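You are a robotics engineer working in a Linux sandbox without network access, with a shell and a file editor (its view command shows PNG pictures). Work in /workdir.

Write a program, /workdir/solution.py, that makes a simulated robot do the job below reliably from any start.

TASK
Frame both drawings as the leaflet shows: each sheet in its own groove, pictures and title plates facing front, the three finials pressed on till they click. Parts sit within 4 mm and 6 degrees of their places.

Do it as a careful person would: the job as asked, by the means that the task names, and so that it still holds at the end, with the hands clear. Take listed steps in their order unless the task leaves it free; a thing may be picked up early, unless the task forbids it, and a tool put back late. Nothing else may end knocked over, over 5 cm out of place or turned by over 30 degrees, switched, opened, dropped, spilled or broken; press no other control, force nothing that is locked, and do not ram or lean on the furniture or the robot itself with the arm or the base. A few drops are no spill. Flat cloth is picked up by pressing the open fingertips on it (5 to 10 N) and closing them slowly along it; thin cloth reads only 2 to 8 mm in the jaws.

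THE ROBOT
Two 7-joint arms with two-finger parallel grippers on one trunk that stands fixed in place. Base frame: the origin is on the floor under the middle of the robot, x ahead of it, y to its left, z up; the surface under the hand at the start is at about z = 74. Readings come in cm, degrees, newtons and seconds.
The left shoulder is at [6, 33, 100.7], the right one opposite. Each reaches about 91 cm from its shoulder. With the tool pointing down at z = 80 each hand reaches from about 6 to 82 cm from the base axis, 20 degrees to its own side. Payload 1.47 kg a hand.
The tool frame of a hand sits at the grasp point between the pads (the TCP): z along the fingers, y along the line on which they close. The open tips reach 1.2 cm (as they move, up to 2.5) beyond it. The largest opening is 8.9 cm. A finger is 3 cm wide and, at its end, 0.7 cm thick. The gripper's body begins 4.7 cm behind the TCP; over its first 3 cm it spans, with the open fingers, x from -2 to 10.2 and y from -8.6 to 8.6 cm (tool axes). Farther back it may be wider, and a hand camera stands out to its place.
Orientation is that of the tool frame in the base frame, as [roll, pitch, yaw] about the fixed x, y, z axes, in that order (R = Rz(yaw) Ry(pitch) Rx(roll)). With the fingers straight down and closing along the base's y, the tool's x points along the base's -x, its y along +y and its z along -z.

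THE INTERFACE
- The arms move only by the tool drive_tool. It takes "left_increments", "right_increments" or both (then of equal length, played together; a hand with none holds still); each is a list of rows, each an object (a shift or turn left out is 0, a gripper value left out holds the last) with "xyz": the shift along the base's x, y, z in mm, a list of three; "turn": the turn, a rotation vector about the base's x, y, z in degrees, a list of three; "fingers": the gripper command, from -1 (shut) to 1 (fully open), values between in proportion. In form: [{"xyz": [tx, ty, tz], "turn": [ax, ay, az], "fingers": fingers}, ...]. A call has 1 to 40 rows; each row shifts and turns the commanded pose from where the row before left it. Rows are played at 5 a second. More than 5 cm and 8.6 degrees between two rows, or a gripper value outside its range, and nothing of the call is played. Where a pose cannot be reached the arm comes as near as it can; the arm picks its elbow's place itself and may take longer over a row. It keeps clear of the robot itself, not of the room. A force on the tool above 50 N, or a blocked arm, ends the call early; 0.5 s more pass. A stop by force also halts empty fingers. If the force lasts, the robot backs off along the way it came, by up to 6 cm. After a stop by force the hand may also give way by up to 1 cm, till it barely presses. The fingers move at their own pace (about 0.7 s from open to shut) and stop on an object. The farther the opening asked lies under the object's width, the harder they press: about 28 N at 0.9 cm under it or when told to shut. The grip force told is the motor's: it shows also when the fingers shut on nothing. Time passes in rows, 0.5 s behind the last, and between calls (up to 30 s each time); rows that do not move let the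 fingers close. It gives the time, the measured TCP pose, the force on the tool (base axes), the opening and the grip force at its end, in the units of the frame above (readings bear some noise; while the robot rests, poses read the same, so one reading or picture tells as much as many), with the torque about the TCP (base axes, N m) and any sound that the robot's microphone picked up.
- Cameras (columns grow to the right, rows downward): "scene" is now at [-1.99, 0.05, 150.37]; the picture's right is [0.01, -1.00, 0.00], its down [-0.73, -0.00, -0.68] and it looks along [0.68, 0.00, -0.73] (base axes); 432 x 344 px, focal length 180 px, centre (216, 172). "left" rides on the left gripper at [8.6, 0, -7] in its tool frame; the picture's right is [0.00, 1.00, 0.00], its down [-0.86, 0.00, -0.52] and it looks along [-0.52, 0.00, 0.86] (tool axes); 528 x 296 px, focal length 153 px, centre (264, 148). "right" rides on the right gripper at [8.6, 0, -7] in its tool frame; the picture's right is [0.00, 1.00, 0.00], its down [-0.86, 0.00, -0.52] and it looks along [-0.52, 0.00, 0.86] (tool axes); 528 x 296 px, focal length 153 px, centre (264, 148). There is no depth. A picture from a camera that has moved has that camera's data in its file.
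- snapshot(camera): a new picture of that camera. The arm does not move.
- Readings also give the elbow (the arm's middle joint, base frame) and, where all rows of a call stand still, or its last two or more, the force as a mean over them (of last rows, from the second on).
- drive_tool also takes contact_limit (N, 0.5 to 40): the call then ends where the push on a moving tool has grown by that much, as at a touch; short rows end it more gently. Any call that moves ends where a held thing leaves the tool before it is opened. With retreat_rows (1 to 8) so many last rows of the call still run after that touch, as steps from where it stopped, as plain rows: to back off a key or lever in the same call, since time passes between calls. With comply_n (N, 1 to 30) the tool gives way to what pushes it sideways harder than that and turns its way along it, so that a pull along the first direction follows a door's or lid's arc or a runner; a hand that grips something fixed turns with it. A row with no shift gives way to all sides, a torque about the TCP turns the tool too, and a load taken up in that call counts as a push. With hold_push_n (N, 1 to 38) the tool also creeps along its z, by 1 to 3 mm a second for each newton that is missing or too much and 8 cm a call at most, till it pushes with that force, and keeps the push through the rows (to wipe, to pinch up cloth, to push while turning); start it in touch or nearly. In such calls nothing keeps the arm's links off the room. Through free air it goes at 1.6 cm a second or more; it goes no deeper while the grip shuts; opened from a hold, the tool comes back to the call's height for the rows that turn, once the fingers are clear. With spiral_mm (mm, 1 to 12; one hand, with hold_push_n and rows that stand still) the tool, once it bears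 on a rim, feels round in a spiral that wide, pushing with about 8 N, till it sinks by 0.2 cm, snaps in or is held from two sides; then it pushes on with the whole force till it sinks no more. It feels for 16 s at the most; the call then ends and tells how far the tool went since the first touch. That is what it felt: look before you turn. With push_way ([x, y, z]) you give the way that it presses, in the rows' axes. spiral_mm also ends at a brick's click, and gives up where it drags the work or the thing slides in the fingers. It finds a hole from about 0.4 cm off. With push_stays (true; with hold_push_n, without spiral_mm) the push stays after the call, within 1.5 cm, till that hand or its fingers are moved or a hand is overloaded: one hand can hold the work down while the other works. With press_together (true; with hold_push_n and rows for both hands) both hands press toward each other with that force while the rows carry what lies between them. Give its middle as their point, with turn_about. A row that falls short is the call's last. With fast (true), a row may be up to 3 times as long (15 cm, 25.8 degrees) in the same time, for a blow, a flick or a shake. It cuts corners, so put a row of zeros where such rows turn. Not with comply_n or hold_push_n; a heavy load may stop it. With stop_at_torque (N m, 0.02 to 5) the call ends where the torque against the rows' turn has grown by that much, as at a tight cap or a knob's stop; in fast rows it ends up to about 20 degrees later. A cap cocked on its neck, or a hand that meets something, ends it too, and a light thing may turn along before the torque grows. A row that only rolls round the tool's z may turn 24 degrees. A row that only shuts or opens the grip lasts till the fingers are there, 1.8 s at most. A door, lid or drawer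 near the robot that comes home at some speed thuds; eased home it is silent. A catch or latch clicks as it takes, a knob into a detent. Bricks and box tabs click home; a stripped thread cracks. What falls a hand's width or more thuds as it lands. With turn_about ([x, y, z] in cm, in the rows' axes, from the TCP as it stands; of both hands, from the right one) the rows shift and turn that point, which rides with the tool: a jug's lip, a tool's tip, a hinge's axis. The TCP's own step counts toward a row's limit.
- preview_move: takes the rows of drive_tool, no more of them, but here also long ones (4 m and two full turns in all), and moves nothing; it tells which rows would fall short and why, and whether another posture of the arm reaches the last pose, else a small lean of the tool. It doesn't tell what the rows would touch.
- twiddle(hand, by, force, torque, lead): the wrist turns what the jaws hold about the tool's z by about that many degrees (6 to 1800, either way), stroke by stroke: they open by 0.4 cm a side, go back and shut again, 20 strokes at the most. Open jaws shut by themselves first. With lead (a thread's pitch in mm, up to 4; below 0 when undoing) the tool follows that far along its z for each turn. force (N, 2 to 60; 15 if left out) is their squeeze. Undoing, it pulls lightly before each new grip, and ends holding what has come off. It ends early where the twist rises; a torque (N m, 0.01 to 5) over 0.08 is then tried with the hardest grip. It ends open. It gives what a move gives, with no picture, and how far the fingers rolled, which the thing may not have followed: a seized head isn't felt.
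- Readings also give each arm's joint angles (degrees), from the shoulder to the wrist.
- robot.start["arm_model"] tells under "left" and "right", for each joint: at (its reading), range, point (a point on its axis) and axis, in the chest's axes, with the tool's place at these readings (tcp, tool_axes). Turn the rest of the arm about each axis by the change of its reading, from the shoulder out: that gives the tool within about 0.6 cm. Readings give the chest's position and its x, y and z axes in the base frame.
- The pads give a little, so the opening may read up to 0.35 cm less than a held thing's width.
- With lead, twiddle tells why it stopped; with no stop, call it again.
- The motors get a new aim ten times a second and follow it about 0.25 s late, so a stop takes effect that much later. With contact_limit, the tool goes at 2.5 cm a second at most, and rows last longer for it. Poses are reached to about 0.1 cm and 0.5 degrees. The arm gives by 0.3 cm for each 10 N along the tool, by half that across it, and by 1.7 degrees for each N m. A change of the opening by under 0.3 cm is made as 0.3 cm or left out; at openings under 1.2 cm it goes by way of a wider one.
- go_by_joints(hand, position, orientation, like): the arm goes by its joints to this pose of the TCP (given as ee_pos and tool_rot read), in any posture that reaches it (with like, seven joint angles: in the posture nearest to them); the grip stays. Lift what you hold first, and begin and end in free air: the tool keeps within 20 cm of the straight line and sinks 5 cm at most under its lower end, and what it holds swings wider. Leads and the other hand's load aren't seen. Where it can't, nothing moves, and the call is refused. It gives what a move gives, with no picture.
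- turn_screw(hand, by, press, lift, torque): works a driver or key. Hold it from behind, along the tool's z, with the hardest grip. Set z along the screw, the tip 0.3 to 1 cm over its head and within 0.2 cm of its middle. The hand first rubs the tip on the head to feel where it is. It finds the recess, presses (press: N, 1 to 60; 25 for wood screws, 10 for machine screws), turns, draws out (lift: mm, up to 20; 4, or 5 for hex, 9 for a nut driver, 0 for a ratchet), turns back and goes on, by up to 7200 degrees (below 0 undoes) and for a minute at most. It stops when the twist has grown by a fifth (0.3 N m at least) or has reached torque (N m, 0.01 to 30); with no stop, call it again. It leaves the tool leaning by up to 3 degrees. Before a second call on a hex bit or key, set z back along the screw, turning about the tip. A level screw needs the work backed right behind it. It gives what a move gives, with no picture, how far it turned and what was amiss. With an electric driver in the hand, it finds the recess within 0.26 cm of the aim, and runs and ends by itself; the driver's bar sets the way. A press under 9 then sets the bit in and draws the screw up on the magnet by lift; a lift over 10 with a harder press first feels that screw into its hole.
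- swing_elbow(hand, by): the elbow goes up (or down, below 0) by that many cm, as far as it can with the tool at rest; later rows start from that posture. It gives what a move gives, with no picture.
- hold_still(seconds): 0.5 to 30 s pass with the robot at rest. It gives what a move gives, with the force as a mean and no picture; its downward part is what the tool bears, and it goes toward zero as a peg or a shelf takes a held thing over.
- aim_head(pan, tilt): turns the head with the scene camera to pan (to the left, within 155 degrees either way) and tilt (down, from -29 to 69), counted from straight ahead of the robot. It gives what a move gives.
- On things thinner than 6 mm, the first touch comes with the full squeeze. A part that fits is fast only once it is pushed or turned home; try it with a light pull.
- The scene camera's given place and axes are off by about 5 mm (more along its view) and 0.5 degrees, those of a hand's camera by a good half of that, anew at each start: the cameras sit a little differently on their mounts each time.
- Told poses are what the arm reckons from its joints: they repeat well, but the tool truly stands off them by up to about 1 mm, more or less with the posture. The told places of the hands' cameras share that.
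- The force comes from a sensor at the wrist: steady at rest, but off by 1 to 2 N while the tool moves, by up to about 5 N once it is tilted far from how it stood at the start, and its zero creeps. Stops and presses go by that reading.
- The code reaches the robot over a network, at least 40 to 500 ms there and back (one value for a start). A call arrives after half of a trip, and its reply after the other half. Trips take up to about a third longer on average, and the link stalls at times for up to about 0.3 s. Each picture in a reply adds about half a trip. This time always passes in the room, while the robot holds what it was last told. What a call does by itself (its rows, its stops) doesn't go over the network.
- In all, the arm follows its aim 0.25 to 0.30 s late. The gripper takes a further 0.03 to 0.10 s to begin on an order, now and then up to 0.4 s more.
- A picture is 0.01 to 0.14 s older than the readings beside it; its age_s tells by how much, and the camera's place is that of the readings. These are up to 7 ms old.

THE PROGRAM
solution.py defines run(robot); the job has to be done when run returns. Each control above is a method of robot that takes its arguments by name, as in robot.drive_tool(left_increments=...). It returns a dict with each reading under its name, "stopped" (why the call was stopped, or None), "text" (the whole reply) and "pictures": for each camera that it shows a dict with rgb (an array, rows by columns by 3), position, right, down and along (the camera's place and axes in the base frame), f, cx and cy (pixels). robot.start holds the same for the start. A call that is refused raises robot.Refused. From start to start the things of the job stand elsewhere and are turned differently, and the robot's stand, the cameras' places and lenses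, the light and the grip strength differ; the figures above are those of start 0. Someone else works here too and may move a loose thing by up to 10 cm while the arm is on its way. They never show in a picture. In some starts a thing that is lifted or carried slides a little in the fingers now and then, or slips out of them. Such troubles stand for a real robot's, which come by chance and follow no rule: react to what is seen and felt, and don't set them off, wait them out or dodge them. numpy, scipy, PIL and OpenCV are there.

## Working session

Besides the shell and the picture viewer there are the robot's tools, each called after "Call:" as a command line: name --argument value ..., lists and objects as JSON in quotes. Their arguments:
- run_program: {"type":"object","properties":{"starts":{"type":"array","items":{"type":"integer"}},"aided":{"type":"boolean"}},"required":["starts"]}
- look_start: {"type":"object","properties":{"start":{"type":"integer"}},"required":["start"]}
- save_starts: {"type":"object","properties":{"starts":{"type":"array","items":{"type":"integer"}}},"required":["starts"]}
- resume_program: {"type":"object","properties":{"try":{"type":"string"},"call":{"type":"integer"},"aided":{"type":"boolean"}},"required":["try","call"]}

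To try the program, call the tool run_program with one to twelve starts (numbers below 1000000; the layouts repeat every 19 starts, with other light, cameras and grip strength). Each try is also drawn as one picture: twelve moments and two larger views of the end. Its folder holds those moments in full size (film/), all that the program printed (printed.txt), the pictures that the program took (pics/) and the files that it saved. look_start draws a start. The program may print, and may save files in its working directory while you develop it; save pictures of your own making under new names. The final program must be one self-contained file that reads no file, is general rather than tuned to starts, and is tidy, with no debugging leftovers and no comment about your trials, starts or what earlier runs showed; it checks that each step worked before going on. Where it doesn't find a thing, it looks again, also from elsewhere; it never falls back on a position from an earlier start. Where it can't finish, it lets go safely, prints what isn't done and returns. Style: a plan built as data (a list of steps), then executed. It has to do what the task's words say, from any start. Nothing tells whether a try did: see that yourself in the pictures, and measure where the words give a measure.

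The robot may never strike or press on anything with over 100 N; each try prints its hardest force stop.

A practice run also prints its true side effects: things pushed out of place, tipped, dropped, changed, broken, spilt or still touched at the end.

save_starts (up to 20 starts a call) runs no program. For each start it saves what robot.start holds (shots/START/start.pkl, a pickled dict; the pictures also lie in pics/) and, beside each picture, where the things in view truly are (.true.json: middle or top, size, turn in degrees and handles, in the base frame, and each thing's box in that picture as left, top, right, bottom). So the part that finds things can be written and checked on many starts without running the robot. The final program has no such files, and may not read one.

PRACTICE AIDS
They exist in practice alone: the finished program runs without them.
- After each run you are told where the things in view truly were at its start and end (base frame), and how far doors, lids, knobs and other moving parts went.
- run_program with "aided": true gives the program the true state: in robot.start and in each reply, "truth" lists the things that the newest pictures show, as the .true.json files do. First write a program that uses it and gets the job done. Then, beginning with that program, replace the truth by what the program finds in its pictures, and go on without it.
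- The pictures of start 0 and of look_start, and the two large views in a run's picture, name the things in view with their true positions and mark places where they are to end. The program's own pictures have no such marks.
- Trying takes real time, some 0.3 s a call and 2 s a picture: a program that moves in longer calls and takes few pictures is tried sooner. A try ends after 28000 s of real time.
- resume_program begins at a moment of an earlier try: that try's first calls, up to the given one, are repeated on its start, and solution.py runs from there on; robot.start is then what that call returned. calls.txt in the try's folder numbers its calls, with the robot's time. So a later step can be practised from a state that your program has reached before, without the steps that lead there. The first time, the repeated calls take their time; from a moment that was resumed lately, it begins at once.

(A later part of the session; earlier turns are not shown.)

```bash
cd /workdir && cat src/d_sight.py src/e_hunt.py
```

```text
# ---------------------------------------------------------------------------- fitting edges to pictures

Probes = namedtuple("Probes", "points pixels normals lengths peaks weights")
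Fit = namedtuple("Fit", "pose length support share matches")

# A material's ranges of warmth and of greenness, and how much its lightness and warmth count as greenness.
# The faint ones hardly differ from the table.
Colour = namedtuple("Colour", "warmth greenness by_lightness by_warmth faint", defaults=[0.0, 0.0, False])
COLOURS = {"walnut": Colour((0.15, 1.0), (-0.4, -0.025), 0.06), "board": Colour((0.45, 0.8), (-0.12, -0.025), 0.06),
           "beech": Colour((0.15, 1.0), (-0.2, 0.3)), "gold": Colour((0.22, 2.5), (0.11, 0.7), 0.05),
           "green": Colour((-0.4, 0.31), (0.065, 0.4), -0.025), "cream": Colour((0.08, 0.25), (-0.015, 0.025), 0.0, -0.12),
           "cloth": Colour((-3.0, -0.35), (-0.5, 0.5)), "silver": Colour((-0.2, 0.14), (-0.04, 0.04), faint=True),
           "blue": Colour((-0.2, 0.14), (-0.045, -0.006), -0.015, -0.12, True),
           "glass": Colour((-0.2, 0.9), (0.012, 0.07), 0.0, -0.12, True)}


class Camera:
    """What has been learnt of a camera: how it truly sits on its mount, and its colour cast."""

    def __init__(self, name):
        self.name, self.offset, self.white = name, np.eye(4), None


class View:
    """One picture, with the robot's own parts as they stood in it."""

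    def __init__(self, camera, picture, screens):
        self.camera, self.screens = camera, screens
        self.rgb = picture["rgb"].astype(np.float32)
        axes = np.column_stack([picture[key] for key in ("right", "down", "along")])
        self.told = pose(picture["position"], Rotation.from_matrix(axes).as_matrix())
        self.focal, self.centre = picture["f"], np.array([picture["cx"], picture["cy"]])
        self.size = np.array(self.rgb.shape[1::-1])

    @property
    def pose(self):
        return self.told @ self.camera.offset

    def project(self, points, at=None):
        """Pixels and depths of points in the base frame."""
        local = apply(inverse(self.pose if at is None else at), points)
        depth = np.maximum(local[..., 2], 0.5)
        return self.centre + self.focal * local[..., :2] / depth[..., None], local[..., 2]

    def shows(self, pixels, depth, margin=2):
        return (depth > 1.0) & ((pixels > margin) & (pixels < self.size - margin)).all(axis=-1)

    def sample(self, image, pixels):
        where = (pixels - 0.5).astype(np.float32).reshape(len(pixels), -1, 2)
        values = cv2.remap(image, where, None, cv2.INTER_CUBIC, borderMode=cv2.BORDER_REPLICATE)
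        return values.reshape(pixels.shape[:-1] + image.shape[2:])

    def hidden(self, points, things):
        """Which points are screened by the robot or by these placed shapes."""
        return screened(self.pose[:3, 3], points, list(things) + self.screens)

    def table(self):
        """The colours that it shows at points spread over the table."""
        points = corners(np.arange(26, 80, 2), np.arange(-44, 45, 2), [TABLE])
        pixels, depth = self.project(points)
        pixels = pixels[self.shows(pixels, depth) & ~self.hidden(points, [])]
        return 1 + (self.sample(self.rgb, pixels).clip(0) if len(pixels) > 10 else self.rgb.reshape(-1, 3))

    def beyond(self):
        """A mask of the pixels that look past the working part of the table."""
        pixels = np.stack(np.meshgrid(*map(np.arange, self.size)), axis=-1)
        rays = np.dstack([(pixels - self.centre) / self.focal, np.ones(pixels.shape[:2])]) @ self.pose[:3, :3].T
        x = self.pose[0, 3] + rays[..., 0] * (TABLE - self.pose[2, 3]) / np.minimum(rays[..., 2], -1e-3)
        return (x > TABLE_BACK) | (x < TABLE_FRONT - 3)

    def balance(self):
        """Learns the camera's colour cast from the grey of the table."""
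        self.camera.white = np.median(self.table / self.table.mean(axis=1, keepdims=True), axis=0)

    def tints(self):
        """For each pixel its lightness, warmth (red against blue) and greenness, as logarithms against the table."""
        smooth = cv2.GaussianBlur(self.rgb, (0, 0), 0.6) / self.camera.white
        red, green, blue = cv2.split(np.log(smooth + 8).astype(np.float32))
        grey = np.log(np.percentile(self.table.mean(axis=1), 65) + 8)
        return (red + green + blue) / 3 - grey, red - blue, green - (red + blue) / 2

    def likeness(self, colour):
        """For each pixel, from 0 to 1, how well it has the colour."""
        lightness, warmth, greenness = self.tints
        colour, result = COLOURS[colour], 1.0
        greenness = greenness + colour.by_lightness * lightness + colour.by_warmth * warmth
        if colour.faint:
            greenness = cv2.GaussianBlur(greenness, (0, 0), 1.0)
        for tint, (low, high), soft in zip((warmth, greenness), colour, (0.06, 0.008 if colour.faint else 0.015)):
            result = result * np.clip(np.minimum(tint - low, high - tint) / soft + 0.5, 0, 1)
        return result

    def gleam(self, things):
        """For each pixel, from 0 to 1, how well it stands out: it is lighter than the table around, or wood is behind it."""
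        lightness = np.uint8(np.clip(128 + 100 * self.tints[0], 0, 255))
        around = cv2.medianBlur(np.where(self.cover(things + self.screens), np.uint8(128), lightness), 51)
        return np.maximum(np.clip((lightness - (around + 6.0)) / 8, 0, 1), self.cover(things, ("walnut", "beech"), -2))

    def cover(self, things, colours=None, rim=1):
        """A mask of the pixels that the solids of these colours take up, with a rim added or taken off."""
        mask = np.zeros(self.rgb.shape[:2], np.uint8)
        for shape, at in things:
            for colour, solid in zip(shape.colours, shape.solids):
                pixels, depth = self.project(apply(at, solid.corners))
                if (colours is None or colour in colours) and depth.max() > 1 and depth.min() > -3:
                    cv2.fillConvexPoly(mask, cv2.convexHull((pixels - 0.5).round().astype(np.int32)), 1)
        return (cv2.dilate if rim > 0 else cv2.erode)(mask, np.ones((2 * abs(rim) + 1,) * 2)) > 0

    def slope(self, points, normals, about, at=None):
        """Pixels by which edge points move along their normals for each cm and degree of a twist of frame `about`."""
        at = self.pose if at is None else at
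        local = apply(inverse(at), points)
        tilt = -(normals * local[:, :2]).sum(axis=1) / local[:, 2]
        way = (np.column_stack([normals, tilt]) * self.focal / local[:, 2:]) @ at[:3, :3].T
        return np.hstack([way @ about[:3, :3], np.radians(np.cross(points - about[:3, 3], way)) @ about[:3, :3]])

    def probe(self, things, others, reach):
        """Cuts the visible edges of placed shapes into short pieces and finds the colour steps across each."""
        edges = np.vstack([np.concatenate([apply(at, shape.edges[:, :2]), shape.edges[:, 2:] @ at[:3, :3].T], axis=1)
                           for shape, at in things])
        facing = np.einsum("nkj,nj->nk", edges[:, 2:], self.pose[:3, 3] - edges[:, 0]) > 0
        bend = (edges[:, 2] * edges[:, 3]).sum(axis=1)
        rounded = (bend > 0.6) & (bend < 0.99995)
        ends = edges[np.where(rounded, facing.sum(axis=1) == 1, facing.any(axis=1)), :2]
        pixels, depth = self.project(ends)
        spans = np.minimum(np.linalg.norm(pixels[:, 1] - pixels[:, 0], axis=1), 400)
        counts = np.where((depth.max(axis=1) > 1) & (spans > 0.5), np.ceil(spans / 7), 0).astype(int)
        edge = np.repeat(np.arange(len(ends)), counts)
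        piece = np.arange(len(edge)) - np.repeat(np.cumsum(counts) - counts, counts)
        shares = (piece[:, None] + np.linspace(0.1, 0.9, 5)) / counts[edge, None]
        points = ends[edge, :1] + shares[..., None] * (ends[edge, 1:] - ends[edge, :1])
        pixels, depth = self.project(points)
        keep = self.shows(pixels, depth).all(axis=1)
        keep[keep] = ~self.hidden(points[keep, ::2].reshape(-1, 3), things + others).reshape(-1, 3).any(axis=1)
        if not keep.any():
            return None
        points, pixels = points[keep, 2], pixels[keep]
        along = pixels[:, -1] - pixels[:, 0]
        lengths = np.linalg.norm(along, axis=1) + 1e-6
        normals = along[:, ::-1] * (-1, 1) / lengths[:, None]
        offsets = np.arange(-reach - 1.5, reach + 1.6, 0.5)
        profile = self.sample(self.rgb, pixels[:, None] + offsets[:, None, None] * normals[:, None, None]).mean(axis=2)
        step = np.linalg.norm(profile[:, 2:] - profile[:, :-2], axis=2)
        before, here, after = step[:, :-2], step[:, 1:-1], step[:, 2:]
        strength = np.where((here > before) & (here >= after), here, 0)
        places = offsets[2:-2] + 0.25 * (after - before) / np.maximum(2 * here - before - after, 1e-3)
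        best = np.argsort(-strength, axis=1)[:, :4]
        strength = np.take_along_axis(strength, best, axis=1)
        weights = strength ** 2 / (strength ** 2 + 6.0 ** 2) * np.sqrt(strength / (strength[:, :1] + 1e-6))
        return Probes(points, pixels[:, 2], normals, np.minimum(lengths / 5.6, 1.5),
                      np.take_along_axis(places, best, axis=1), weights)


def agreement(offsets, peaks, weights, blur):
    """How well each probe, moved by its offset, meets each of its colour steps."""
    return weights * np.exp(-0.5 * ((offsets[..., None] - peaks) / blur) ** 2)


def settle(slope, peaks, weights, lengths, start, prior, blurs):
    """Moves the unknowns (in units of their spread) till the probes lie on the steps nearest to them."""
    x, rows = start, np.arange(len(peaks))
    for blur in blurs:
        met = agreement(slope @ x, peaks, weights, blur)
        nearest = met.argmax(axis=1)
        weight = lengths * met[rows, nearest] / max(blur, 0.7) ** 2
        x = np.linalg.solve((slope.T * weight) @ slope + np.eye(len(x)), slope.T @ (weight * peaks[rows, nearest]) - prior)
    return x


def fit_edges(pieces, start, spread, views, others, about=None, focus=np.inf):
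    """The pose near `start` at which the edges of the pieces (shapes placed in its frame) match the views.

    `spread` holds the likely error along and about each axis of the frame `about`; edges count
    less where they are farther from it than `focus`.
    """
    about = start if about is None else about
    spread, total, random = np.array(spread, float), np.zeros(6), np.random.default_rng(0)
    extent = max(np.linalg.norm(apply(start @ at, shape.middle) - about[:3, 3]) + shape.radius for shape, at in pieces)
    doubt = spread[:3].max() + np.radians(spread[3:].max()) * extent / 2
    for stage in range(3):
        at = about @ twist(total * spread) @ inverse(about) @ start
        things = [Placed(shape, at @ local) for shape, local in pieces]
        found = []
        for view in views:
            scale = view.focal / max(np.linalg.norm(view.pose[:3, 3] - about[:3, 3]), 8.0)
            probes = view.probe(things, others, np.clip(2.5 * doubt * scale, 3, 24) if stage == 0 else 3)
            if probes is not None:
                nearness = 1 / (1 + (np.linalg.norm(probes.points - about[:3, 3], axis=1) / focus) ** 4)
                found.append((view, probes._replace(lengths=probes.lengths * nearness)))
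        if not found:
            return Fit(start, 0.0, 0.0, 0.0, [])
        slope = np.vstack([view.slope(p.points, p.normals, about) for view, p in found]) * spread
        peaks, weights, lengths = (np.concatenate([getattr(p, key) for _, p in found]) for key in ("peaks", "weights", "lengths"))
        starts = [np.zeros(6)]
        if stage == 0:
            tries = random.normal(size=(1500, 6))
            blur = np.clip(0.4 * np.median(np.linalg.norm(slope, axis=1)), 0.8, 3.0)
            scores = agreement(tries @ slope.T, peaks, weights, blur).max(axis=2) @ lengths
            starts += list(tries[np.argsort(-scores)[:12]])
        blurs = (blur, blur, 0.7 * blur + 0.2, 1.0, 0.8, 0.8) if stage == 0 else (1.0, 0.8, 0.6, 0.6)
        ends = [settle(slope, peaks, weights, lengths, x, total, blurs) for x in starts]
        step = max(ends, key=lambda x: agreement(slope @ x, peaks, weights, 0.7).max(axis=1) @ lengths - 0.3 * x @ x)
        total = total + step
    matches, support = [], 0.0
    for view, p in found:
        met = agreement(view.slope(p.points, p.normals, about) * spread @ step, p.peaks, p.weights, 0.7)
        offsets = p.peaks[np.arange(len(met)), met.argmax(axis=1)]
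        weight = met.max(axis=1) * p.lengths
        matches.append((view, apply(inverse(at), p.points), p.pixels + offsets[:, None] * p.normals, p.normals, weight))
        support += weight.sum()
    return Fit(about @ twist(total * spread) @ inverse(about) @ start, lengths.sum(), support, support / lengths.sum(), matches)


MOUNT_DOUBT = np.array([0.3, 0.3, 0.4, 0.35, 0.35, 0.35])
ARM_DOUBT = np.array([0.05, 0.05, 0.05, 0.08, 0.08, 0.08])
ON_TABLE = np.array([1.0, 1.0, 0.02, 0.02, 0.02, 2.0])


def calibrate(camera, sightings):
    """Finds how a camera sits on its mount, and returns the corrected poses of the things that it saw.

    A sighting is a thing's pose, the spread of that pose and its matches in some views.
    """
    views = list({id(match[0]): match[0] for _, _, matches in sightings for match in matches}.values())
    spreads = np.array([MOUNT_DOUBT] + [ARM_DOUBT] * len(views) + [spread for _, spread, _ in sightings])
    x = np.zeros_like(spreads)
    for blur in (6.0, 2.0, 1.0, 0.6, 0.5, 0.5):
        changes = [twist(six) for six in x * spreads]
        system, pull = np.eye(x.size), -x.ravel()
        for thing, (at, _, matches) in enumerate(sightings, 1 + len(views)):
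            at = at @ changes[thing]
            for view, local, pixels, normals, weight in matches:
                shot = 1 + views.index(view)
                eye = view.told @ changes[0] @ changes[shot]
                points = apply(at, local)
                miss = ((pixels - view.project(points, eye)[0]) * normals).sum(axis=1)
                slope = np.zeros((len(points),) + x.shape)
                slope[:, 0] = slope[:, shot] = -view.slope(points, normals, eye, eye)
                slope[:, thing] = view.slope(points, normals, at, eye)
                slope = (slope * spreads).reshape(len(points), -1)
                weighted = slope.T * (weight / (1 + (miss / blur) ** 2) / 0.6 ** 2)
                system += weighted @ slope
                pull += weighted @ miss
        x += np.linalg.solve(system, pull).reshape(x.shape)
    camera.offset = twist(x[0] * spreads[0])
    return [at @ twist(six) for (at, _, _), six in zip(sightings, (x * spreads)[1 + len(views):])]


# ---------------------------------------------------------------------------- searching by colour

KINDRED = {"walnut": ("walnut", "board"), "board": ("walnut", "board"), "silver": ("glass", "blue", "cream")}


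class Evidence:
    """What some views say for (up to 1) and against (down to -1) a thing of one colour being at a point.
    Silver mirrors its surroundings, so it counts only where it gleams, and little speaks against it."""

    def __init__(self, views, colour, others):
        self.views, self.others, self.maps, self.mirrors = views, others, [], colour == "silver"
        for view in views:
            like = view.likeness(colour)
            screened = view.cover([thing for thing in others if thing.shape.colours[0] not in ("beech", "glass")])
            verdict = np.where(screened, like * (colour != "glass"), 2 * like - 1)
            if self.mirrors:
                verdict = 1.15 * like * view.gleam(others) - 0.15
            verdict[view.cover(others, ("paper", *KINDRED.get(colour, [colour]))) | view.cover(view.screens)] = 0
            verdict[view.beyond & COLOURS[colour].faint] = 0
            self.maps.append(verdict.astype(np.float32))

    def at(self, points):
        total, count = np.zeros(points.shape[:-1]), 0.3
        for view, verdict in zip(self.views, self.maps):
            pixels, depth = view.project(points)
            columns, rows = np.moveaxis(np.clip(pixels, 0, view.size - 1).astype(int), -1, 0)
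            said = np.where(view.shows(pixels, depth, 0), verdict[rows, columns], 0)
            total, count = total + said, count + np.abs(said)
        return total / np.maximum(count, 0.6 * min(len(self.views), 4))

    def on(self, points, poses):
        """The mean verdict on the points of a shape at each of many poses."""
        return self.at(points @ poses[:, :3, :3].transpose(0, 2, 1) + poses[:, None, :3, 3]).mean(axis=1)

    def of(self, shape, poses):
        """The verdict on a shape at each of many poses. A flat one also has to end where its colour ends."""
        return self.on(shape.filling, poses) - (0.5 * self.on(shape.halo, poses) if shape.flat else 0)

    def overlap(self, thing):
        """From 0 to 1, how well a placed shape's outline and the patch of its colour around it agree."""
        hits, faults = 0.0, 0.1
        for view, verdict in zip(self.views, self.maps):
            scale = view.focal / max(view.project(apply(thing.pose, thing.shape.middle))[1], 5.0)
            inner, edge, near = (view.cover([thing], thing.shape.colours[:1], rim) for rim in (0, 1, 2 + int(1.2 * scale)))
            hits += verdict[inner].clip(0).sum() / scale ** 2
            faults += (verdict[near & ~edge].clip(0).sum() - verdict[inner].clip(None, 0).sum()) / scale ** 2
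        return np.interp(hits / (hits + faults), (0, 1), (0.4 * self.mirrors, 1))

    def known_edges(self):
        return {view: view.probe(self.others, [], 1) for view in self.views}

    def borrowed(self, fit):
        """How much of a fit's support comes from edges that belong to the other things."""
        total = 0.0
        for view, _, pixels, normals, weight in fit.matches:
            known = self.known_edges[view]
            if known is not None:
                steps = pixels[:, None] - known.pixels
                same = (np.abs((steps * known.normals).sum(axis=2)) < 1.5) & (np.linalg.norm(steps, axis=2) < 5)
                total += weight @ (same & (np.abs(normals @ known.normals.T) > 0.97)).any(axis=1)
        return total

    def improve(self, shape, start, spread):
        """A pose near `start` with a better verdict; `spread` is along and about the base's axes."""
        random, best = np.random.default_rng(0), start
        for scale in (1.0, 0.8, 0.6, 0.4, 0.3):
            steps = random.normal(size=(80, 6)) * spread * scale
            steps[0] = 0
            about = pose(apply(best, shape.middle))
            tries = about @ twist(steps) @ inverse(about) @ best
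            best = about @ twist(steps[np.argsort(-self.of(shape, tries))[:6]].mean(axis=0)) @ inverse(about) @ best
        return best

    def sweep(self, shape, rests, spots, count, yaws=range(0, 360, 12)):
        """The best few poses of a shape that rests in one of these ways on one of these spots."""
        poses = []
        for rest in rests:
            lowest = apply(rest, shape.corners - shape.middle)[:, 2].min()
            middles = spots - lowest * Z
            verdicts = self.at(middles[:, None] + shape.radius / 6 * np.vstack([np.eye(3)[:2], -np.eye(3)[:2]])).mean(axis=1)
            middles = middles[np.argsort(-verdicts + 1e-3 * np.random.default_rng(0).random(len(spots)))[:600]]
            for yaw in yaws:
                some = np.repeat([spin(Z, yaw) @ rest @ pose(-shape.middle)], len(middles), axis=0)
                some[:, :3, 3] += middles
                poses.append(some)
        return self.choose(shape, np.concatenate(poses), count)

    def scatter(self, shape, spots, count):
        """The best few of many poses, turned at random, that pass through places of the shape's colour over these spots."""
        random = np.random.default_rng(0)
        places = (spots[:, None] + np.arange(0.3, 20, 1.2)[:, None] * Z).reshape(-1, 3)
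        places = places[np.argsort(-self.at(places) + 0.1 * random.random(len(places)))[:400]]
        poses = twist(np.c_[random.choice(places, 8000), Rotation.random(8000, random_state=0).as_rotvec(degrees=True)])
        return self.choose(shape, poses @ twist(np.c_[-random.choice(shape.filling, 8000), np.zeros((8000, 3))]), count)

    def choose(self, shape, poses, count):
        """The best few of these poses that differ from each other."""
        poses = poses[np.argsort(-self.of(shape, poses))[:3000]]
        found = []
        while len(poses) and len(found) < count:
            found.append(poses[0])
            far = np.linalg.norm(poses[:, :3, 3] - poses[0, :3, 3], axis=1) > shape.radius / 2
            poses = poses[far | (np.einsum("nij,ij->n", poses[:, :3, :3], poses[0, :3, :3]) < 2.4)]
        return found
```

```bash
cd /workdir && cat src/i_find.py
```

```text
# ---------------------------------------------------------------------------- finding parts

Sighting = namedtuple("Sighting", "pose merit")


def home_of(shop, part):
    return shop.racks[part.side].pose @ part.home


def seat_of(shop, part):
    return shop.plinth.pose @ part.seat


def about_middle(shape, turn):
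    return pose(shape.middle) @ turn @ pose(-shape.middle)


def underside(shape, at):
    return apply(at, shape.corners)[:, 2].min()


def settled(shop, part, at):
    """The pose, put right where the part nearly rests in one of its usual ways; else None."""
    up = at[2, :3]
    downs = [sign * rest[2, :3] for rest in part.kind.rests for sign in ((1,) if rest is SAME else (1, -1))]
    if part.kind is KNOB:
        downs = [Z, np.r_[np.sin(np.radians(85)) * unit(up[:2] + 1e-9), np.cos(np.radians(85))]]
    nearest = max(downs, key=lambda way: way @ up)
    change = about_middle(part.shape, pose(axes=Rotation.align_vectors([up], [nearest])[0].as_matrix()))
    if np.linalg.norm(apply(change, part.shape.corners) - part.shape.corners, axis=1).max() > 0.8:
        return None
    at = at @ change
    ground = shop.ground(apply(at, part.shape.filling))[:, 2].max()
    gap = underside(part.shape, at) - ground
    return moved(at, -gap * Z) if abs(gap) < 0.7 else None


def sight(shop, part, views, evidence, start):
    """Fits a loose part to the views. Its merit, up to 1, tells how well edges and colour agree; glass needs less of both."""
    others, lever = shop.things(part), np.degrees(0.3 / part.shape.radius)
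    power = 0.28 if part.kind is PANE else 0.5

    def fitted(at, spread, bonus):
        fit = fit_edges([(part.shape, SAME)], at, spread, views, others, pose(apply(at, part.shape.middle)))
        support, length = (np.array([fit.support, fit.length]) - evidence.borrowed(fit)).clip(0)
        edges = support / (length + 1e-3) * support / (support + 2) * (apply(fit.pose, part.shape.middle)[0] < TABLE_BACK - 2)
        sunk = max(TABLE - 0.15 - underside(part.shape, fit.pose), 0)
        return Sighting(fit.pose, bonus - 0.3 * sunk + (edges * evidence.overlap(Placed(part.shape, fit.pose))) ** power)

    free = fitted(start, [0.3] * 3 + [2 * lever] * 3, 0.0)
    rests = [settled(shop, part, at) for at in (free.pose, start)]
    resting = [fitted(at, [0.2, 0.2, 0.04, 0.2, 0.2, lever], 0.05) for at in rests if at is not None]
    return max([free] + resting, key=lambda seen: seen.merit)


def best_way_round(shop, part, views, evidence, at):
    """The best sighting near a pose, also with the part turned end for end and rolled over."""
    turns = [SAME] if at[2, 2] > 0.9 else [SAME, spin(at[2, :3] * (1, 1, 0), 180)]
    if part.shape.flat:
        turns = [SAME, spin(Y, 90)]
    rolls = [SAME, spin(Z, 90)] if part.shape is POST else [SAME]
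    starts = [at @ about_middle(part.shape, turn @ roll) for turn in turns for roll in rolls]
    return max((sight(shop, part, views, evidence, start) for start in starts), key=lambda seen: seen.merit)


def beneath(part, at):
    """Whether a lost part was last seen right over this pose, so that it may have dropped into it."""
    return part.last_seen is not None and np.linalg.norm(between(at, part.last_seen)[0][:2]) < 3 and apart(at, part.last_seen)[1] < 25


def hunt(shop, part, views, about=None, within=None):
    """The likeliest place of a loose part in the views, on the whole table or near a spot."""
    evidence, shape = Evidence(views, part.shape.colours[0], shop.things(part)), part.shape
    spots = shop.spots(min(1.0, shape.radius / 4), about, within)
    starts = [at for rest in part.kind.rests for at in evidence.sweep(shape, [rest], spots, 2)]
    tumble = np.r_[[shape.radius / 10] * 3, 8, 8, 8]
    tumbled = evidence.sweep(shape, part.kind.rests, spots + 0.4 * shape.radius * Z, 1) + starts[::2]
    if shape.radius > 3:
        scattered = [evidence.improve(shape, at, 1.5 * tumble) for at in evidence.scatter(shape, spots, 16)]
        tumbled += evidence.choose(shape, np.array(scattered), 4)
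    starts += [evidence.improve(shape, evidence.improve(shape, start, tumble), tumble / 2) for start in tumbled]
    starts += [at for at in (home_of(shop, part), seat_of(shop, part)) if beneath(part, at)]
    best = max((sight(shop, part, views, evidence, start) for start in starts), key=lambda seen: seen.merit)
    return max(best, best_way_round(shop, part, views, evidence, best.pose), key=lambda seen: seen.merit)


def presence(shop, part, views, at):
    """How well the views show the part at a pose: above 0.45 if it is there."""
    others = shop.things(part)
    fit = fit_edges([(part.shape, SAME)], at, [0.08, 0.08, 0.05, 1.2, 0.3, 0.5], views, others)
    if COLOURS[part.shape.colours[0]].faint:
        return fit.share + 0.15
    return fit.share + 0.2 * Evidence(views, part.shape.colours[0], others).on(part.shape.filling, fit.pose[None])[0]


def pieces_of(shop, body):
    return [(body.shape, SAME)] + [(part.shape, part.place) for part in shop.carried_by(body) if part.kind is not PANE]


def refit(shop, body, views, start, spread, about=None, focus=np.inf):
    """Fits a rack or the plinth, with all that stands in it."""
    return fit_edges(pieces_of(shop, body), start, spread, views, shop.things(body, *shop.carried_by(body)), about, focus)


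def find_stand(shop, body, views, spots, yaws):
    """Looks for a rack or the plinth on these spots of the table; tells whether it is there."""
    evidence = Evidence(views, body.shape.colours[0], shop.things(body, *shop.carried_by(body)))
    top, starts = body.level, []
    for found in evidence.sweep(body.shape, [SAME], spots, 3, yaws):
        if body is shop.plinth:
            found = evidence.improve(body.shape, levelled(found, top), np.array([1, 1, 0, 0, 0, 4]))
            starts += [found, found @ HALF_TURN]
        else:
            starts += [levelled(found, top) @ shift(x, y) for x in (-2, 0, 2) for y in (-2, 0, 2)]
    fits = [refit(shop, body, views, start, [1, 1, 0.1, 0.1, 0.1, 3]) for start in starts]
    fit = max(fits, key=lambda fit: fit.support * fit.share)
    if body.known:
        kept = refit(shop, body, views, body.pose, [0.2, 0.2, 0.1, 0.1, 0.1, 0.5])
        if kept.support * kept.share > 0.85 * fit.support * fit.share:
            return True
    if fit.share > 0.55:
        body.put(levelled(fit.pose, top))
        body.complaints = 0
    return fit.share > 0.55


def find_stands(shop):
    """Finds racks and plinth with the scene camera, turning the head where one does not show."""
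    missing = shop.stands
    for aim in (None, (0, 55), (20, 50), (-20, 50)):
        if aim is not None:
            shop.link.call("aim_head", pan=aim[0], tilt=aim[1])
        views, spots = [shop.look("scene")], shop.spots(1.0)
        spots[:, 2] = TABLE
        for body in list(missing):
            sign = next((SIGNS[side] for side, one in shop.racks.items() if one is body), 0)
            if find_stand(shop, body, views, spots[sign * spots[:, 1] >= 10 * abs(sign)], (0,) if sign else range(0, 180, 12)):
                missing.remove(body)
        if not missing:
            return views[0]
    raise Trouble(f"the {missing[0].name} is not to be seen")


def anchor(shop, body, view, spot):
    """Puts a rack or the plinth where a close view has it, most exactly near a spot. Raises if it has been moved."""
    start = levelled(body.pose, body.level)
    about = pose(spot, start[:3, :3])
    fit = refit(shop, body, [view], start, [0.2, 0.2, 0.015, 0.04, 0.04, 0.6], about)
    if fit.length < 25:
        return fit
    if fit.share < 0.56:
        wide = refit(shop, body, [view], start, [0.8, 0.8, 0.015, 0.04, 0.04, 3.0], about)
        fit = wide if wide.share > fit.share + 0.08 else fit
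    if fit.share < 0.52 - 0.08 * body.complaints:
        body.complaints += 1
        raise Trouble(f"the {body.name} is not where it was")
    body.put(refit(shop, body, [view], fit.pose, [0.15, 0.15, 0.05, 0.15, 0.15, 0.3], about, focus=8).pose)
    return fit


def stripes(view, others, at):
    """How strongly the +x face of a post at this pose shows grooves; None where the view does not tell."""
    across = np.arange(-2, 2, 0.1) * GROOVE_PITCH
    points = apply(at, corners([1.1], across, np.arange(1.5, 12.6, 1.0))).reshape(len(across), -1, 3)
    pixels, depth = view.project(points)
    seen = view.shows(pixels, depth).all(axis=0) & ~view.hidden(points[::13].reshape(-1, 3), others).reshape(4, -1).any(axis=0)
    seen &= unit(view.pose[:3, 3] - points[20, 5]) @ at[:3, 0] > 0.3
    seen &= np.linalg.norm(pixels[-1] - pixels[0], axis=1) > 11
    if seen.sum() < 3:
        return None
    lightness = view.sample(view.tints[0], pixels[:, seen])
    lightness -= np.polynomial.polynomial.polyvander(across, 1) @ np.polynomial.polynomial.polyfit(across, lightness, 1)
    return float(np.abs((lightness * np.exp(2j * np.pi * across / GROOVE_PITCH)[:, None]).mean()))


def grooves_turned(shop, part, views):
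    """Whether an end post has its grooves on the other side than thought; None where the views do not tell."""
    faces = [[stripes(view, shop.things(part), part.pose @ turn) for view in views] for turn in (SAME, HALF_TURN)]
    front, back = (max((value for value in face if value is not None), default=None) for face in faces)
    if front is not None and back is not None:
        return back > front
    if front is not None or back is not None:
        return front < 0.025 if back is None else back > 0.025
    return None


def ink(shop, part, views, at):
    """How much darker than its paper the front of a drawing at this pose is, on a grid; NaN where no view shows it."""
    points = apply(at, corners(np.linspace(-4.2, 4.2, 15), [-SHEET_THICKNESS / 2], np.linspace(2, 12, 18)))
    total, count = np.zeros(len(points)), np.zeros(len(points))
    for view in views:
        pixels, depth = view.project(points)
        seen = view.shows(pixels, depth) & ~view.hidden(points, shop.things(part))
        if unit(points.mean(axis=0) - view.pose[:3, 3]) @ at[:3, 1] > 0.35 and seen.mean() > 0.5:
            lightness = view.sample(cv2.GaussianBlur(view.tints[0], (0, 0), 0.3 * view.focal / depth.mean()), pixels)
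            total, count = total + seen * (np.median(lightness[seen]) - lightness), count + seen
    return total / np.where(count > 0, count, np.nan)


def lettering(shop, part, views, at):
    """For each view of the front of a plate at this pose, how much more it ripples where its title is than below that."""
    rows = np.r_[np.linspace(0.65, 1.25, 4), np.linspace(-0.45, 0.15, 4)]
    points = apply(at, corners(np.linspace(-2.3, 2.3, 38), [-0.15], rows))
    for view in views:
        pixels, depth = view.project(points)
        seen = view.shows(pixels, depth) & ~view.hidden(points, shop.things(part))
        if unit(points.mean(axis=0) - view.pose[:3, 3]) @ at[:3, 1] > 0.4 and view.focal > 3.5 * depth.mean() and seen.mean() > 0.8:
            lightness = view.sample(view.tints[0], pixels).reshape(-1, len(rows))
            ripple = np.median(np.abs(lightness - cv2.GaussianBlur(lightness, (1, 19), 3)), axis=0)
            yield ripple[:4].mean() - ripple[4:].mean()


def resemblance(shop, part, views, at):
    """From -0.5 to 0.5, how well the views show the part's picture or title at this pose; 0 if they do not tell."""
    if part.picture is None:
        told = [*lettering(shop, part, views, at)]
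        return np.clip(np.mean(told) / 0.02 - 0.17, -0.5, 0.5) if told else 0.0
    both = np.array([part.picture, ink(shop, part, views, at)])
    both = both[:, ~np.isnan(both).any(axis=0)]
    if both.shape[1] < 80:
        return 0.0
    (learnt, shared), (_, seen) = np.cov(both)
    return shared / np.sqrt(learnt * max(seen, 0.2 * learnt)) - 0.5


def right_way_round(shop, part, views, at, before):
    """Of the poses with the same outline, the one that is turned least from before, unless its face says otherwise.
    A plain sheet has its top at its higher end."""
    def merit(turned):
        told = resemblance(shop, part, views, turned) if part.faced else turned[2, 2]
        return told - 0.0005 * apart(turned, before)[1]

    turns = [SAME] + [about_middle(part.shape, spin(axis, 180)) for axis in (X, Y, Z) if part.shape.flat]
    return max((at @ turn for turn in turns), key=merit)


def lodge(shop, part):
    """Where a loose part stands just as in its home or its seat, it is taken to be there.
    A plate may lean too far in its slot, so it is not taken to be seated."""
    places = [(shop.racks[part.side], part.home)] + [(shop.plinth, part.seat)] * (part.kind.name != "plate")
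    for (carrier, place), turn in itertools.product(places, part.kind.alike):
        there = carrier.pose @ place @ turn
        tilt = np.degrees(np.arccos(min(there[:3, 2] @ part.pose[:3, 2], 1)))
        if np.linalg.norm(apply(there, part.shape.middle) - part.middle) < 0.4 and tilt < 6 and apart(there, part.pose)[1] < 15:
            part.put(there, carrier)


def folds_near(shop, part, views):
    """Points beside a part that the cloth on the table may take up."""
    outline = apply(part.pose, part.shape.corners)
    low, high = outline.min(axis=0) - 3, outline.max(axis=0) + 3
    points = corners(np.arange(low[0], high[0], 0.6), np.arange(low[1], high[1], 0.6), TABLE + np.arange(0.2, 5, 0.6))
    points = points[part.shape.distance(apply(inverse(part.pose), points)) > 0]
    return points[Evidence(views, "cloth", shop.things()).at(points) > 0.6]


def recheck_stands(shop, views, spot):
    """A rack or the plinth near a spot may have been nudged."""
    for body in shop.stands:
        if body.shape.distance(apply(inverse(body.pose), spot)) < 12:
            start = levelled(body.pose, body.level)
            fit = refit(shop, body, views, start, [0.4, 0.4, 0.015, 0.04, 0.04, 1.2])
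            if fit.share > 0.55 and fit.length > 100:
                body.put(fit.pose)


def inspect(shop, part):
    """Looks at a loose part from several sides and notes how it lies; tells whether it was there."""
    hand, used = shop.hands_for(part.middle)[0], []
    views = overview(shop, hand, part.middle, (0, 45)) if part.kind.name == "plate" else []
    for count in range(1, 6):
        tool = viewpoint(shop, hand, part, used, 15 + 0.8 * part.shape.radius)
        if tool is None:
            break
        used.append(tool)
        try:
            travel(shop, hand, tool, FULL_OPENING)
        except Trouble:
            continue
        views.append(shop.look(hand.side))
        if count >= 2 and len(views) >= 2:
            recheck_stands(shop, views, part.middle)
            evidence = Evidence(views, part.shape.colours[0], shop.things(part))
            seen = best_way_round(shop, part, views, evidence, part.pose)
            if seen.merit < 0.72:
                seen = max(seen, hunt(shop, part, views, part.middle, 13), key=lambda one: one.merit)
            if seen.merit > 0.5:
                part.put(right_way_round(shop, part, views, seen.pose, part.pose))
                turned_over = grooves_turned(shop, part, views) if part.kind is END_POST else False
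                if turned_over:
                    part.put(part.pose @ HALF_TURN)
                unread = part.faced and part.pose[2, 1] < 0.7 and resemblance(shop, part, views, part.pose) == 0
                if turned_over is not None and seen.merit > 0.8 - 0.05 * count and not (unread and count < 5):
                    part.folds = folds_near(shop, part, views)
                    lodge(shop, part)
                    return True
    return False


def overview(shop, hand, spot, sides=(0, 45, 90)):
    """Views of the table around a spot, from above and from aslant."""
    views = []
    for side in sides:
        tilt = 25 * max(1 - abs(side) / 75, 0)
        back = heading(side * hand.sign) * (2.5 - side / 14) - 9.5 * X
        goal = hand.chain.within_reach(pointing_down(np.r_[spot[:2], 100.0] + back, side * hand.sign, tilt))
        try:
            travel(shop, hand, above(shop, hand, moved(goal, -3 * Z), FULL_OPENING), FULL_OPENING)
            views.append(shop.look(hand.side))
        except Trouble:
            continue
    return views


def survey(shop):
    """Finds the racks, the plinth and the parts, and learns how the cameras sit on their mounts."""
    for hand in shop.hands.values():
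        hand.swing_home()
    for part in shop.parts.values():
        part.place, part.carrier = part.home, shop.racks[part.side]
    scene, views = find_stands(shop), {}
    for side, hand in shop.hands.items():
        views[side] = [shop.look(side)] + overview(shop, hand, shop.racks[side].pose[:3, 3], (90, 45, 0, -60))
        park(shop, hand)
        if len(views[side]) < 4:
            raise Trouble(f"the {side} rack could not be looked over")
        learn_mount(shop, views[side][1:], [shop.racks[side], shop.plinth])
    learn_mount(shop, [scene], shop.stands, trusted=True)
    shop.leaflet.put(shift(max(body.middle[0] for body in shop.racks.values()) + 15.7, shop.midline, TABLE) @ spin(Y, 30) @ spin(Z, -90))
    spots = shop.spots(2.0) + Z
    blue = Evidence([scene] + views["left"] + views["right"], "cloth", shop.things()).at(spots) > 0.6
    shop.cloth = [Placed(TUFT, pose(spot)) for spot in spots[blue]]
    gone = [part for part in shop.parts.values() if presence(shop, part, views[part.side][1:], part.pose) < 0.45]
    for part in shop.parts.values():
        if part in gone:
            part.lose()
        elif part.kind.name == "drawing":
            part.picture = ink(shop, part, [scene], part.pose)
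    for part in gone:
        seen = hunt(shop, part, views[part.side], part.last_seen[:3, 3], 14 + 2.5 * part.shape.radius)
        if seen.merit > 0.45:
            part.put(seen.pose)


def learn_mount(shop, views, bodies, trusted=False):
    """Calibrates the camera of these views on racks and plinth, whose places improve too unless they are trusted."""
    rough = [1.0, 1.0, 0.3, 0.3, 0.3, 1.5]
    for spread in (rough, [0.25, 0.25, 0.2, 0.3, 0.3, 0.5], [0.1, 0.1, 0.1, 0.15, 0.15, 0.15]):
        sightings = []
        for body in bodies:
            others = shop.things(body)
            pieces = pieces_of(shop, body) if spread is rough else [(body.shape, SAME)]
            fits = [fit_edges(pieces, body.pose, spread, [view], others) for view in views]
            matches = [match for fit in fits if fit.share > 0.45 for match in fit.matches]
            sightings.append((body.pose, ARM_DOUBT if trusted else ON_TABLE, matches))
        for body, at in zip(bodies, calibrate(views[0].camera, sightings)):
            if not trusted:
                body.put(at)
```

```bash
cd /workdir && cat src/z_plan.py src/g_shop.py; cat cs.sh go.sh; cat dv.py
```

```text
# ---------------------------------------------------------------------------- the plan

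Step = namedtuple("Step", "stage words action arguments")
TRIES, ROUNDS = 4, 3


def clear_hands(shop):
    for hand in shop.hands.values():
        park(shop, hand)


def make_plan():
    """The steps in the leaflet's order. Those of one stage may be done in any order."""
    def stage(kind, places, action=fit_part):
        return [Step(kind, f"fit the {place} {kind}", action, (f"{place} {kind}",)) for place in places]

    return [Step("survey", "find the kit", survey, ()),
            Step("plinth", "set the plinth ready", bring_plinth, ()),
            *stage("post", ("left", "right", "middle")),
            *stage("backing", SIGNS),
            *stage("drawing", SIGNS),
            *stage("mount", SIGNS),
            *stage("pane", SIGNS),
            *stage("rail", ("top",)),
            *stage("finial", ("right", "left", "middle"), press_finial),
            *stage("title plate", SIGNS),
            Step("end", "take the hands clear", clear_hands, ())]


def regain(shop):
    """After trouble: takes the hands out of the way and looks for what has been moved."""
    for hand in shop.hands.values():
        hand.aim = hand.pose
        for part in shop.carried_by(hand):
            if hand.opening < 0.12:
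                part.lose()
    clear_hands(shop)
    find_stands(shop)


def empty_hands(shop):
    """Puts down what a hand still holds and takes the hands clear."""
    with contextlib.suppress(Trouble):
        for part in shop.parts.values():
            if part.held:
                put_aside(shop, part.carrier, part)
        clear_hands(shop)


def attempt(shop, step):
    """Does one step, trying again after trouble; tells whether it is done."""
    for _ in range(TRIES):
        try:
            step.action(shop, *step.arguments)
            return True
        except Trouble as trouble:
            print(f"{step.words}: {trouble}")
            if isinstance(trouble, Blocked):
                break
        with contextlib.suppress(Trouble):
            regain(shop)
    empty_hands(shop)
    return False


def run(robot):
    shop, waiting = Shop(robot), make_plan()
    while waiting:
        stage = [step for step in waiting if step.stage == waiting[0].stage]
        for step in stage * ROUNDS:
            if step in waiting and attempt(shop, step):
                waiting.remove(step)
        if any(step in waiting for step in stage):
            print("Not done: " + "; ".join(step.words for step in waiting))
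            return
    print("The frame is built.")


# ---------------------------------------------------------------------------- the workplace

RACK_TOP, PLINTH_TOP = TABLE + 1.8, TABLE + 2.4
FURNITURE = [Placed(Shape(("table", box(200, 200, -10, 0))), shift(TABLE_FRONT + 100, 0, TABLE)),
             Placed(Shape(("wall", box(20, 200, 0, 100))), shift(TABLE_BACK + 18, 0, TABLE))]


class Stand(Body):
    """A rack or the plinth, with the height of its top."""

    def __init__(self, name, shape, level):
        super().__init__(name, shape)
        self.level, self.complaints = level, 0


class Shop:
    """The robot and all that is known of the things around it."""

    def __init__(self, robot):
        self.link = Link(robot)
        self.hands = {side: Hand(self.link, side) for side in SIGNS}
        self.cameras = {name: Camera(name) for name in ("scene", *SIGNS)}
        self.plinth, self.leaflet = Stand("plinth", PLINTH, PLINTH_TOP), Body("leaflet", LEAFLET)
        self.racks = {side: Stand(f"{side} rack", rack(sign), RACK_TOP) for side, sign in SIGNS.items()}
        self.parts, self.cloth = parts(), []

    @property
    def stands(self):
        return [*self.racks.values(), self.plinth]

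    @property
    def midline(self):
        """The y of the line between the racks, which is the middle of the workplace."""
        return np.mean([body.pose[1, 3] for body in self.racks.values() if body.known] or 0)

    def things(self, *but):
        return [body.placed for body in (*self.stands, self.leaflet, *self.parts.values()) if body.known and body not in but]

    def carried_by(self, body):
        return [part for part in self.parts.values() if part.carrier is body]

    def other_hand(self, hand):
        return next(other for other in self.hands.values() if other is not hand)

    def obstacles(self, hand, *but):
        """What a hand has to keep clear of. The other hand is parked while it moves."""
        other = self.other_hand(hand)
        return Obstacles(self.things(*but) + FURNITURE + [Placed(gripper(FULL_OPENING), other.park)] + limbs(other.chain, other.rest))

    def hands_for(self, place):
        """Both hands, the one on the side of the place first."""
        return sorted(self.hands.values(), key=lambda hand: hand.sign * (self.midline - place[1]))

    def look(self, name):
        picture = self.link.robot.snapshot(camera=name)["pictures"][name]
        screens = [Placed(gripper(round(hand.opening, 1)), hand.pose) for hand in self.hands.values()]
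        screens += [arm for hand in self.hands.values() if hand.side != name for arm in limbs(hand.chain, hand.joints)]
        view = View(self.cameras[name], picture, screens)
        if view.camera.white is None:
            view.balance()
        return view

    def ground(self, spots):
        """The spots, each at the height of the table or of the rack or plinth that stands there."""
        spots = np.array(spots, float)
        spots[:, 2] = TABLE
        for body in self.stands:
            if body.known:
                spots[body.shape.distance(apply(inverse(body.pose), spots + Z)) < 0, 2] = body.pose[2, 3]
        return spots

    def spots(self, pitch, about=None, within=None):
        """A grid over the table, or over the part of it near a place."""
        spots = corners(np.arange(TABLE_FRONT, TABLE_BACK, pitch), np.arange(-TABLE_SIDE, TABLE_SIDE, pitch), [TABLE])
        if about is not None:
            spots = spots[np.linalg.norm(spots[:, :2] - about[:2], axis=1) < within]
        return self.ground(spots)
# cs.sh RUN 'part name' [n] [skip]: short log from the forced/natural drop of a part on
awk "/RELEASED $2/{f=1} f; /DONE fit the $2/{if(f)exit}" /workdir/runs/$1/log.txt | awk "/^STEP/{on=(\$0~/$2/)} /^RELEASED/{on=1} on" | grep -v '^   c.*[0-9]  $\|view\|best_way_round\|resemblance\|find_stand\|anchor\|stripes\|presence\|best_lift\|PREVIEW\|REGAIN\|^   c.*force on' | awk '/^ hunt/{h=$0;next} /^ inspect/{if(h)print h; h=""} /^STEP/{s=$NF;next} {if(s){printf "%s",s; s=""}; print}' | sed "s/ \[[0-9.]*s\]//; s/  */ /g; s/$2 //g; s/fit the //; s/moved in tool//; s/choose_carry/cc/" | cut -c1-${W:-135} | tail -n +${4:-1} | head -${3:-40}
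# usage: go.sh RUN:CALL ...   (state: that call's state file, else the state of the next view)
cd /workdir; ./py - "$@" <<'P'
import sys,glob,re,os,pickle
D={}
for a in sys.argv[1:]:
    r,c=a.split(':'); d=glob.glob(f'/workdir/runs/{r}')[0]; L=open(d+'/log.txt').read()
    w=[w for w,n in re.findall(r'STEP (.*) c(\d+)\n',L) if int(n)<=int(c)][-1]
    t=float(re.search(r'^'+c+r' (\S+) s',open(d+'/calls.txt').read(),re.M)[1])
    if os.path.exists(f'{d}/state_c{c}.pkl'): st=open(f'{d}/state_c{c}.pkl','rb').read()
    else:
        v=next(int(v) for n,v in re.findall(r'c(\d+) view (\d+)',L) if int(n)>int(c)); st=pickle.dumps(pickle.load(open(f'{d}/v{v:03d}.pkl','rb'))['state'])
    D[t]=(w,st,int(c)); print(r,c,w)
open('/workdir/tmp/extra.py','w').write(f'''_CASES={D!r}
_run3=run
def run(robot):
    w,s,c=_CASES[min(_CASES,key=lambda t:abs(t-robot.start["t"]))]; _FROM[:]=[w,s]; _N[1]=c; _W[0]=w; _run3(robot)
_W=[None]
def _once(shop,name):
    try: _exp(shop,name)
    except Trouble as e: _log('TROUBLE',e)
    raise SystemExit
_mp=make_plan
def make_plan(): return [s._replace(action=_once) if s.words==_W[0] else s for s in _mp()]
''')
P
./mk.sh tmp/extra.py ${X:-tmp/x3.py}
# offline development helpers
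import glob,pickle,json,sys,time
src=''.join(open(f).read() for f in sorted(glob.glob('/workdir/src/[a-z]_*.py')))
exec(compile(src,'all','exec'),globals())
from PIL import Image, ImageDraw
np.set_printoptions(precision=2,suppress=True,linewidth=200)
def rundir(s): return f'/workdir/runs/{"013" if s<10 else "014"}_start{s}'
def toolpose(last,side): return pose(last[side+'_ee_pos'],Rotation.from_euler('xyz',last[side+'_tool_rot'],degrees=True).as_matrix())
def loadview(f,cam):
    o=pickle.load(open(f,'rb')); last=o['last']
    scr=[Placed(gripper(last[s+'_opening']),toolpose(last,s)) for s in('left','right')]
    v=View(cam,o['pic'],scr); v.last=last; v.truth=o['truth']; v.file=f
    return v
def overlay(v,things,others=(),crop=None,sc=3,col='lime',at=None,label=None):
    l,t,r,b=crop or (0,0,*v.size)
    im=Image.fromarray(v.rgb.astype(np.uint8)).crop((l,t,r,b)).resize((int((r-l)*sc),int((b-t)*sc)),Image.BICUBIC); D=ImageDraw.Draw(im)
    for th in things:
        p=v.probe([th],[x for x in things if x is not th]+list(others),2)
        if p is None: continue
        for px,n,ln in zip(p.pixels,p.normals,p.lengths):
            d=n[::-1]*(-1,1)*ln*2.2; a=(px-d-(l,t))*sc; e=(px+d-(l,t))*sc
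            D.line([*a,*e],fill=col)
    if label: D.text((3,3),label,fill='red')
    return im
def side(ims,out='/workdir/tmp/m.png',cols=None):
    cols=cols or len(ims)
    w=max(i.width for i in ims);h=max(i.height for i in ims)
    W=Image.new('RGB',(cols*w,-(-len(ims)//cols)*h))
    for i,im in enumerate(ims): W.paste(im,((i%cols)*w,(i//cols)*h))
    W.save(out)
def truths(s):
    T={}
    for f in glob.glob(rundir(s)+'/*.pkl'):
        for t in pickle.load(open(f,'rb'))['truth']: T[(t['name'],tuple(t['centre']))]=t
    return list(T.values())
def true_rack(T,sign):
    t=[t for t in T if ('pot s' if sign>0 else 'leaf s') in t['name']][0]; b=[t for t in T if 'backing' in t['name'] and t['centre'][1]*sign>0][0]
    R=spin(Z,t['yaw']+90); return pose(np.array(t['centre'][:2]+[75.8])-apply(R,[-10.5,6*sign,0]),R[:3,:3])
def true_plinth(T):
    t=[t for t in T if 'plinth' in t['name']][0]; return pose(t['centre'][:2]+[76.4])@spin(Z,t['yaw'])
def restore(sh,st):
    B={b.name:b for b in [sh.leaflet,sh.plinth,*sh.racks.values(),*sh.parts.values()]}; B.update(sh.hands); B['rail']=B['top rail']
    for n,(pl,car,ls,*gr) in st['bodies'].items():
        B[n].gripped,B[n].doubt=(gr+[None,None])[:2]; B[n].place=pl; B[n].carrier=B.get(car); B[n].last_seen=ls
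    for n,(o,w) in st['cams'].items(): sh.cameras[n].offset=o; sh.cameras[n].white=w
    for n,p in st.get('pics',{}).items(): B[n].picture=p
    sh.cloth=[Placed(TUFT,p) for p in st.get('cloth',[])]
    for n,a in st['aims'].items(): sh.hands[n].aim=a
    if not sh.leaflet.known and all(b.known for b in sh.racks.values()): sh.leaflet.put(shift(max(b.middle[0] for b in sh.racks.values()) + 15.7, sh.midline, TABLE) @ spin(Y, 30) @ spin(Z, -90))
def rdir(r): return glob.glob(f'/workdir/runs/{r}')[0] if '_' in str(r) else glob.glob(f'/workdir/runs/{int(r):03d}_*')[0]
def replay(r,n,state=None):
    """shop as it was when view n was taken, and that view"""
    d=rdir(r); o=pickle.load(open(f'{d}/v{n:03d}.pkl','rb'))
    class Rb:
        start=pickle.load(open(f'{d}/start.pkl','rb'))
        class Refused(Exception): pass
        def preview_move(self,**k): return {}
        def snapshot(self,camera): return {'pictures':{camera:o['pic']}}
    sh=Shop(Rb()); sh.link.last=dict(o['last']); restore(sh,o['state']); v=sh.look(o['cam']); v.truth=o['truth']; v.n=n
    if state is not None: restore(sh,pickle.load(open(f'{d}/state_c{state}.pkl','rb')))
    return sh,v
def setpose(sh,h,g,q=None):
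    q=h.rest if q is None else q
    l=sh.link.last; l[h.side+'_ee_pos']=g[:3,3]; l[h.side+'_tool_rot']=Rotation.from_matrix(g[:3,:3]).as_euler('xyz',degrees=True); l[h.side+'_joint angles']=q; h.aim=g
def parked(sh):
    for h in sh.hands.values(): setpose(sh,h,h.park)
def raw(r,n,crop=None,sc=2):
    im=Image.fromarray(pickle.load(open(f'{rdir(r)}/v{n:03d}.pkl','rb'))['pic']['rgb'])
    if crop: im=im.crop(crop)
    im=im.resize((int(im.width*sc),int(im.height*sc)),Image.BICUBIC); ImageDraw.Draw(im).text((3,3),f'{r} v{n}',fill='red'); return im
```

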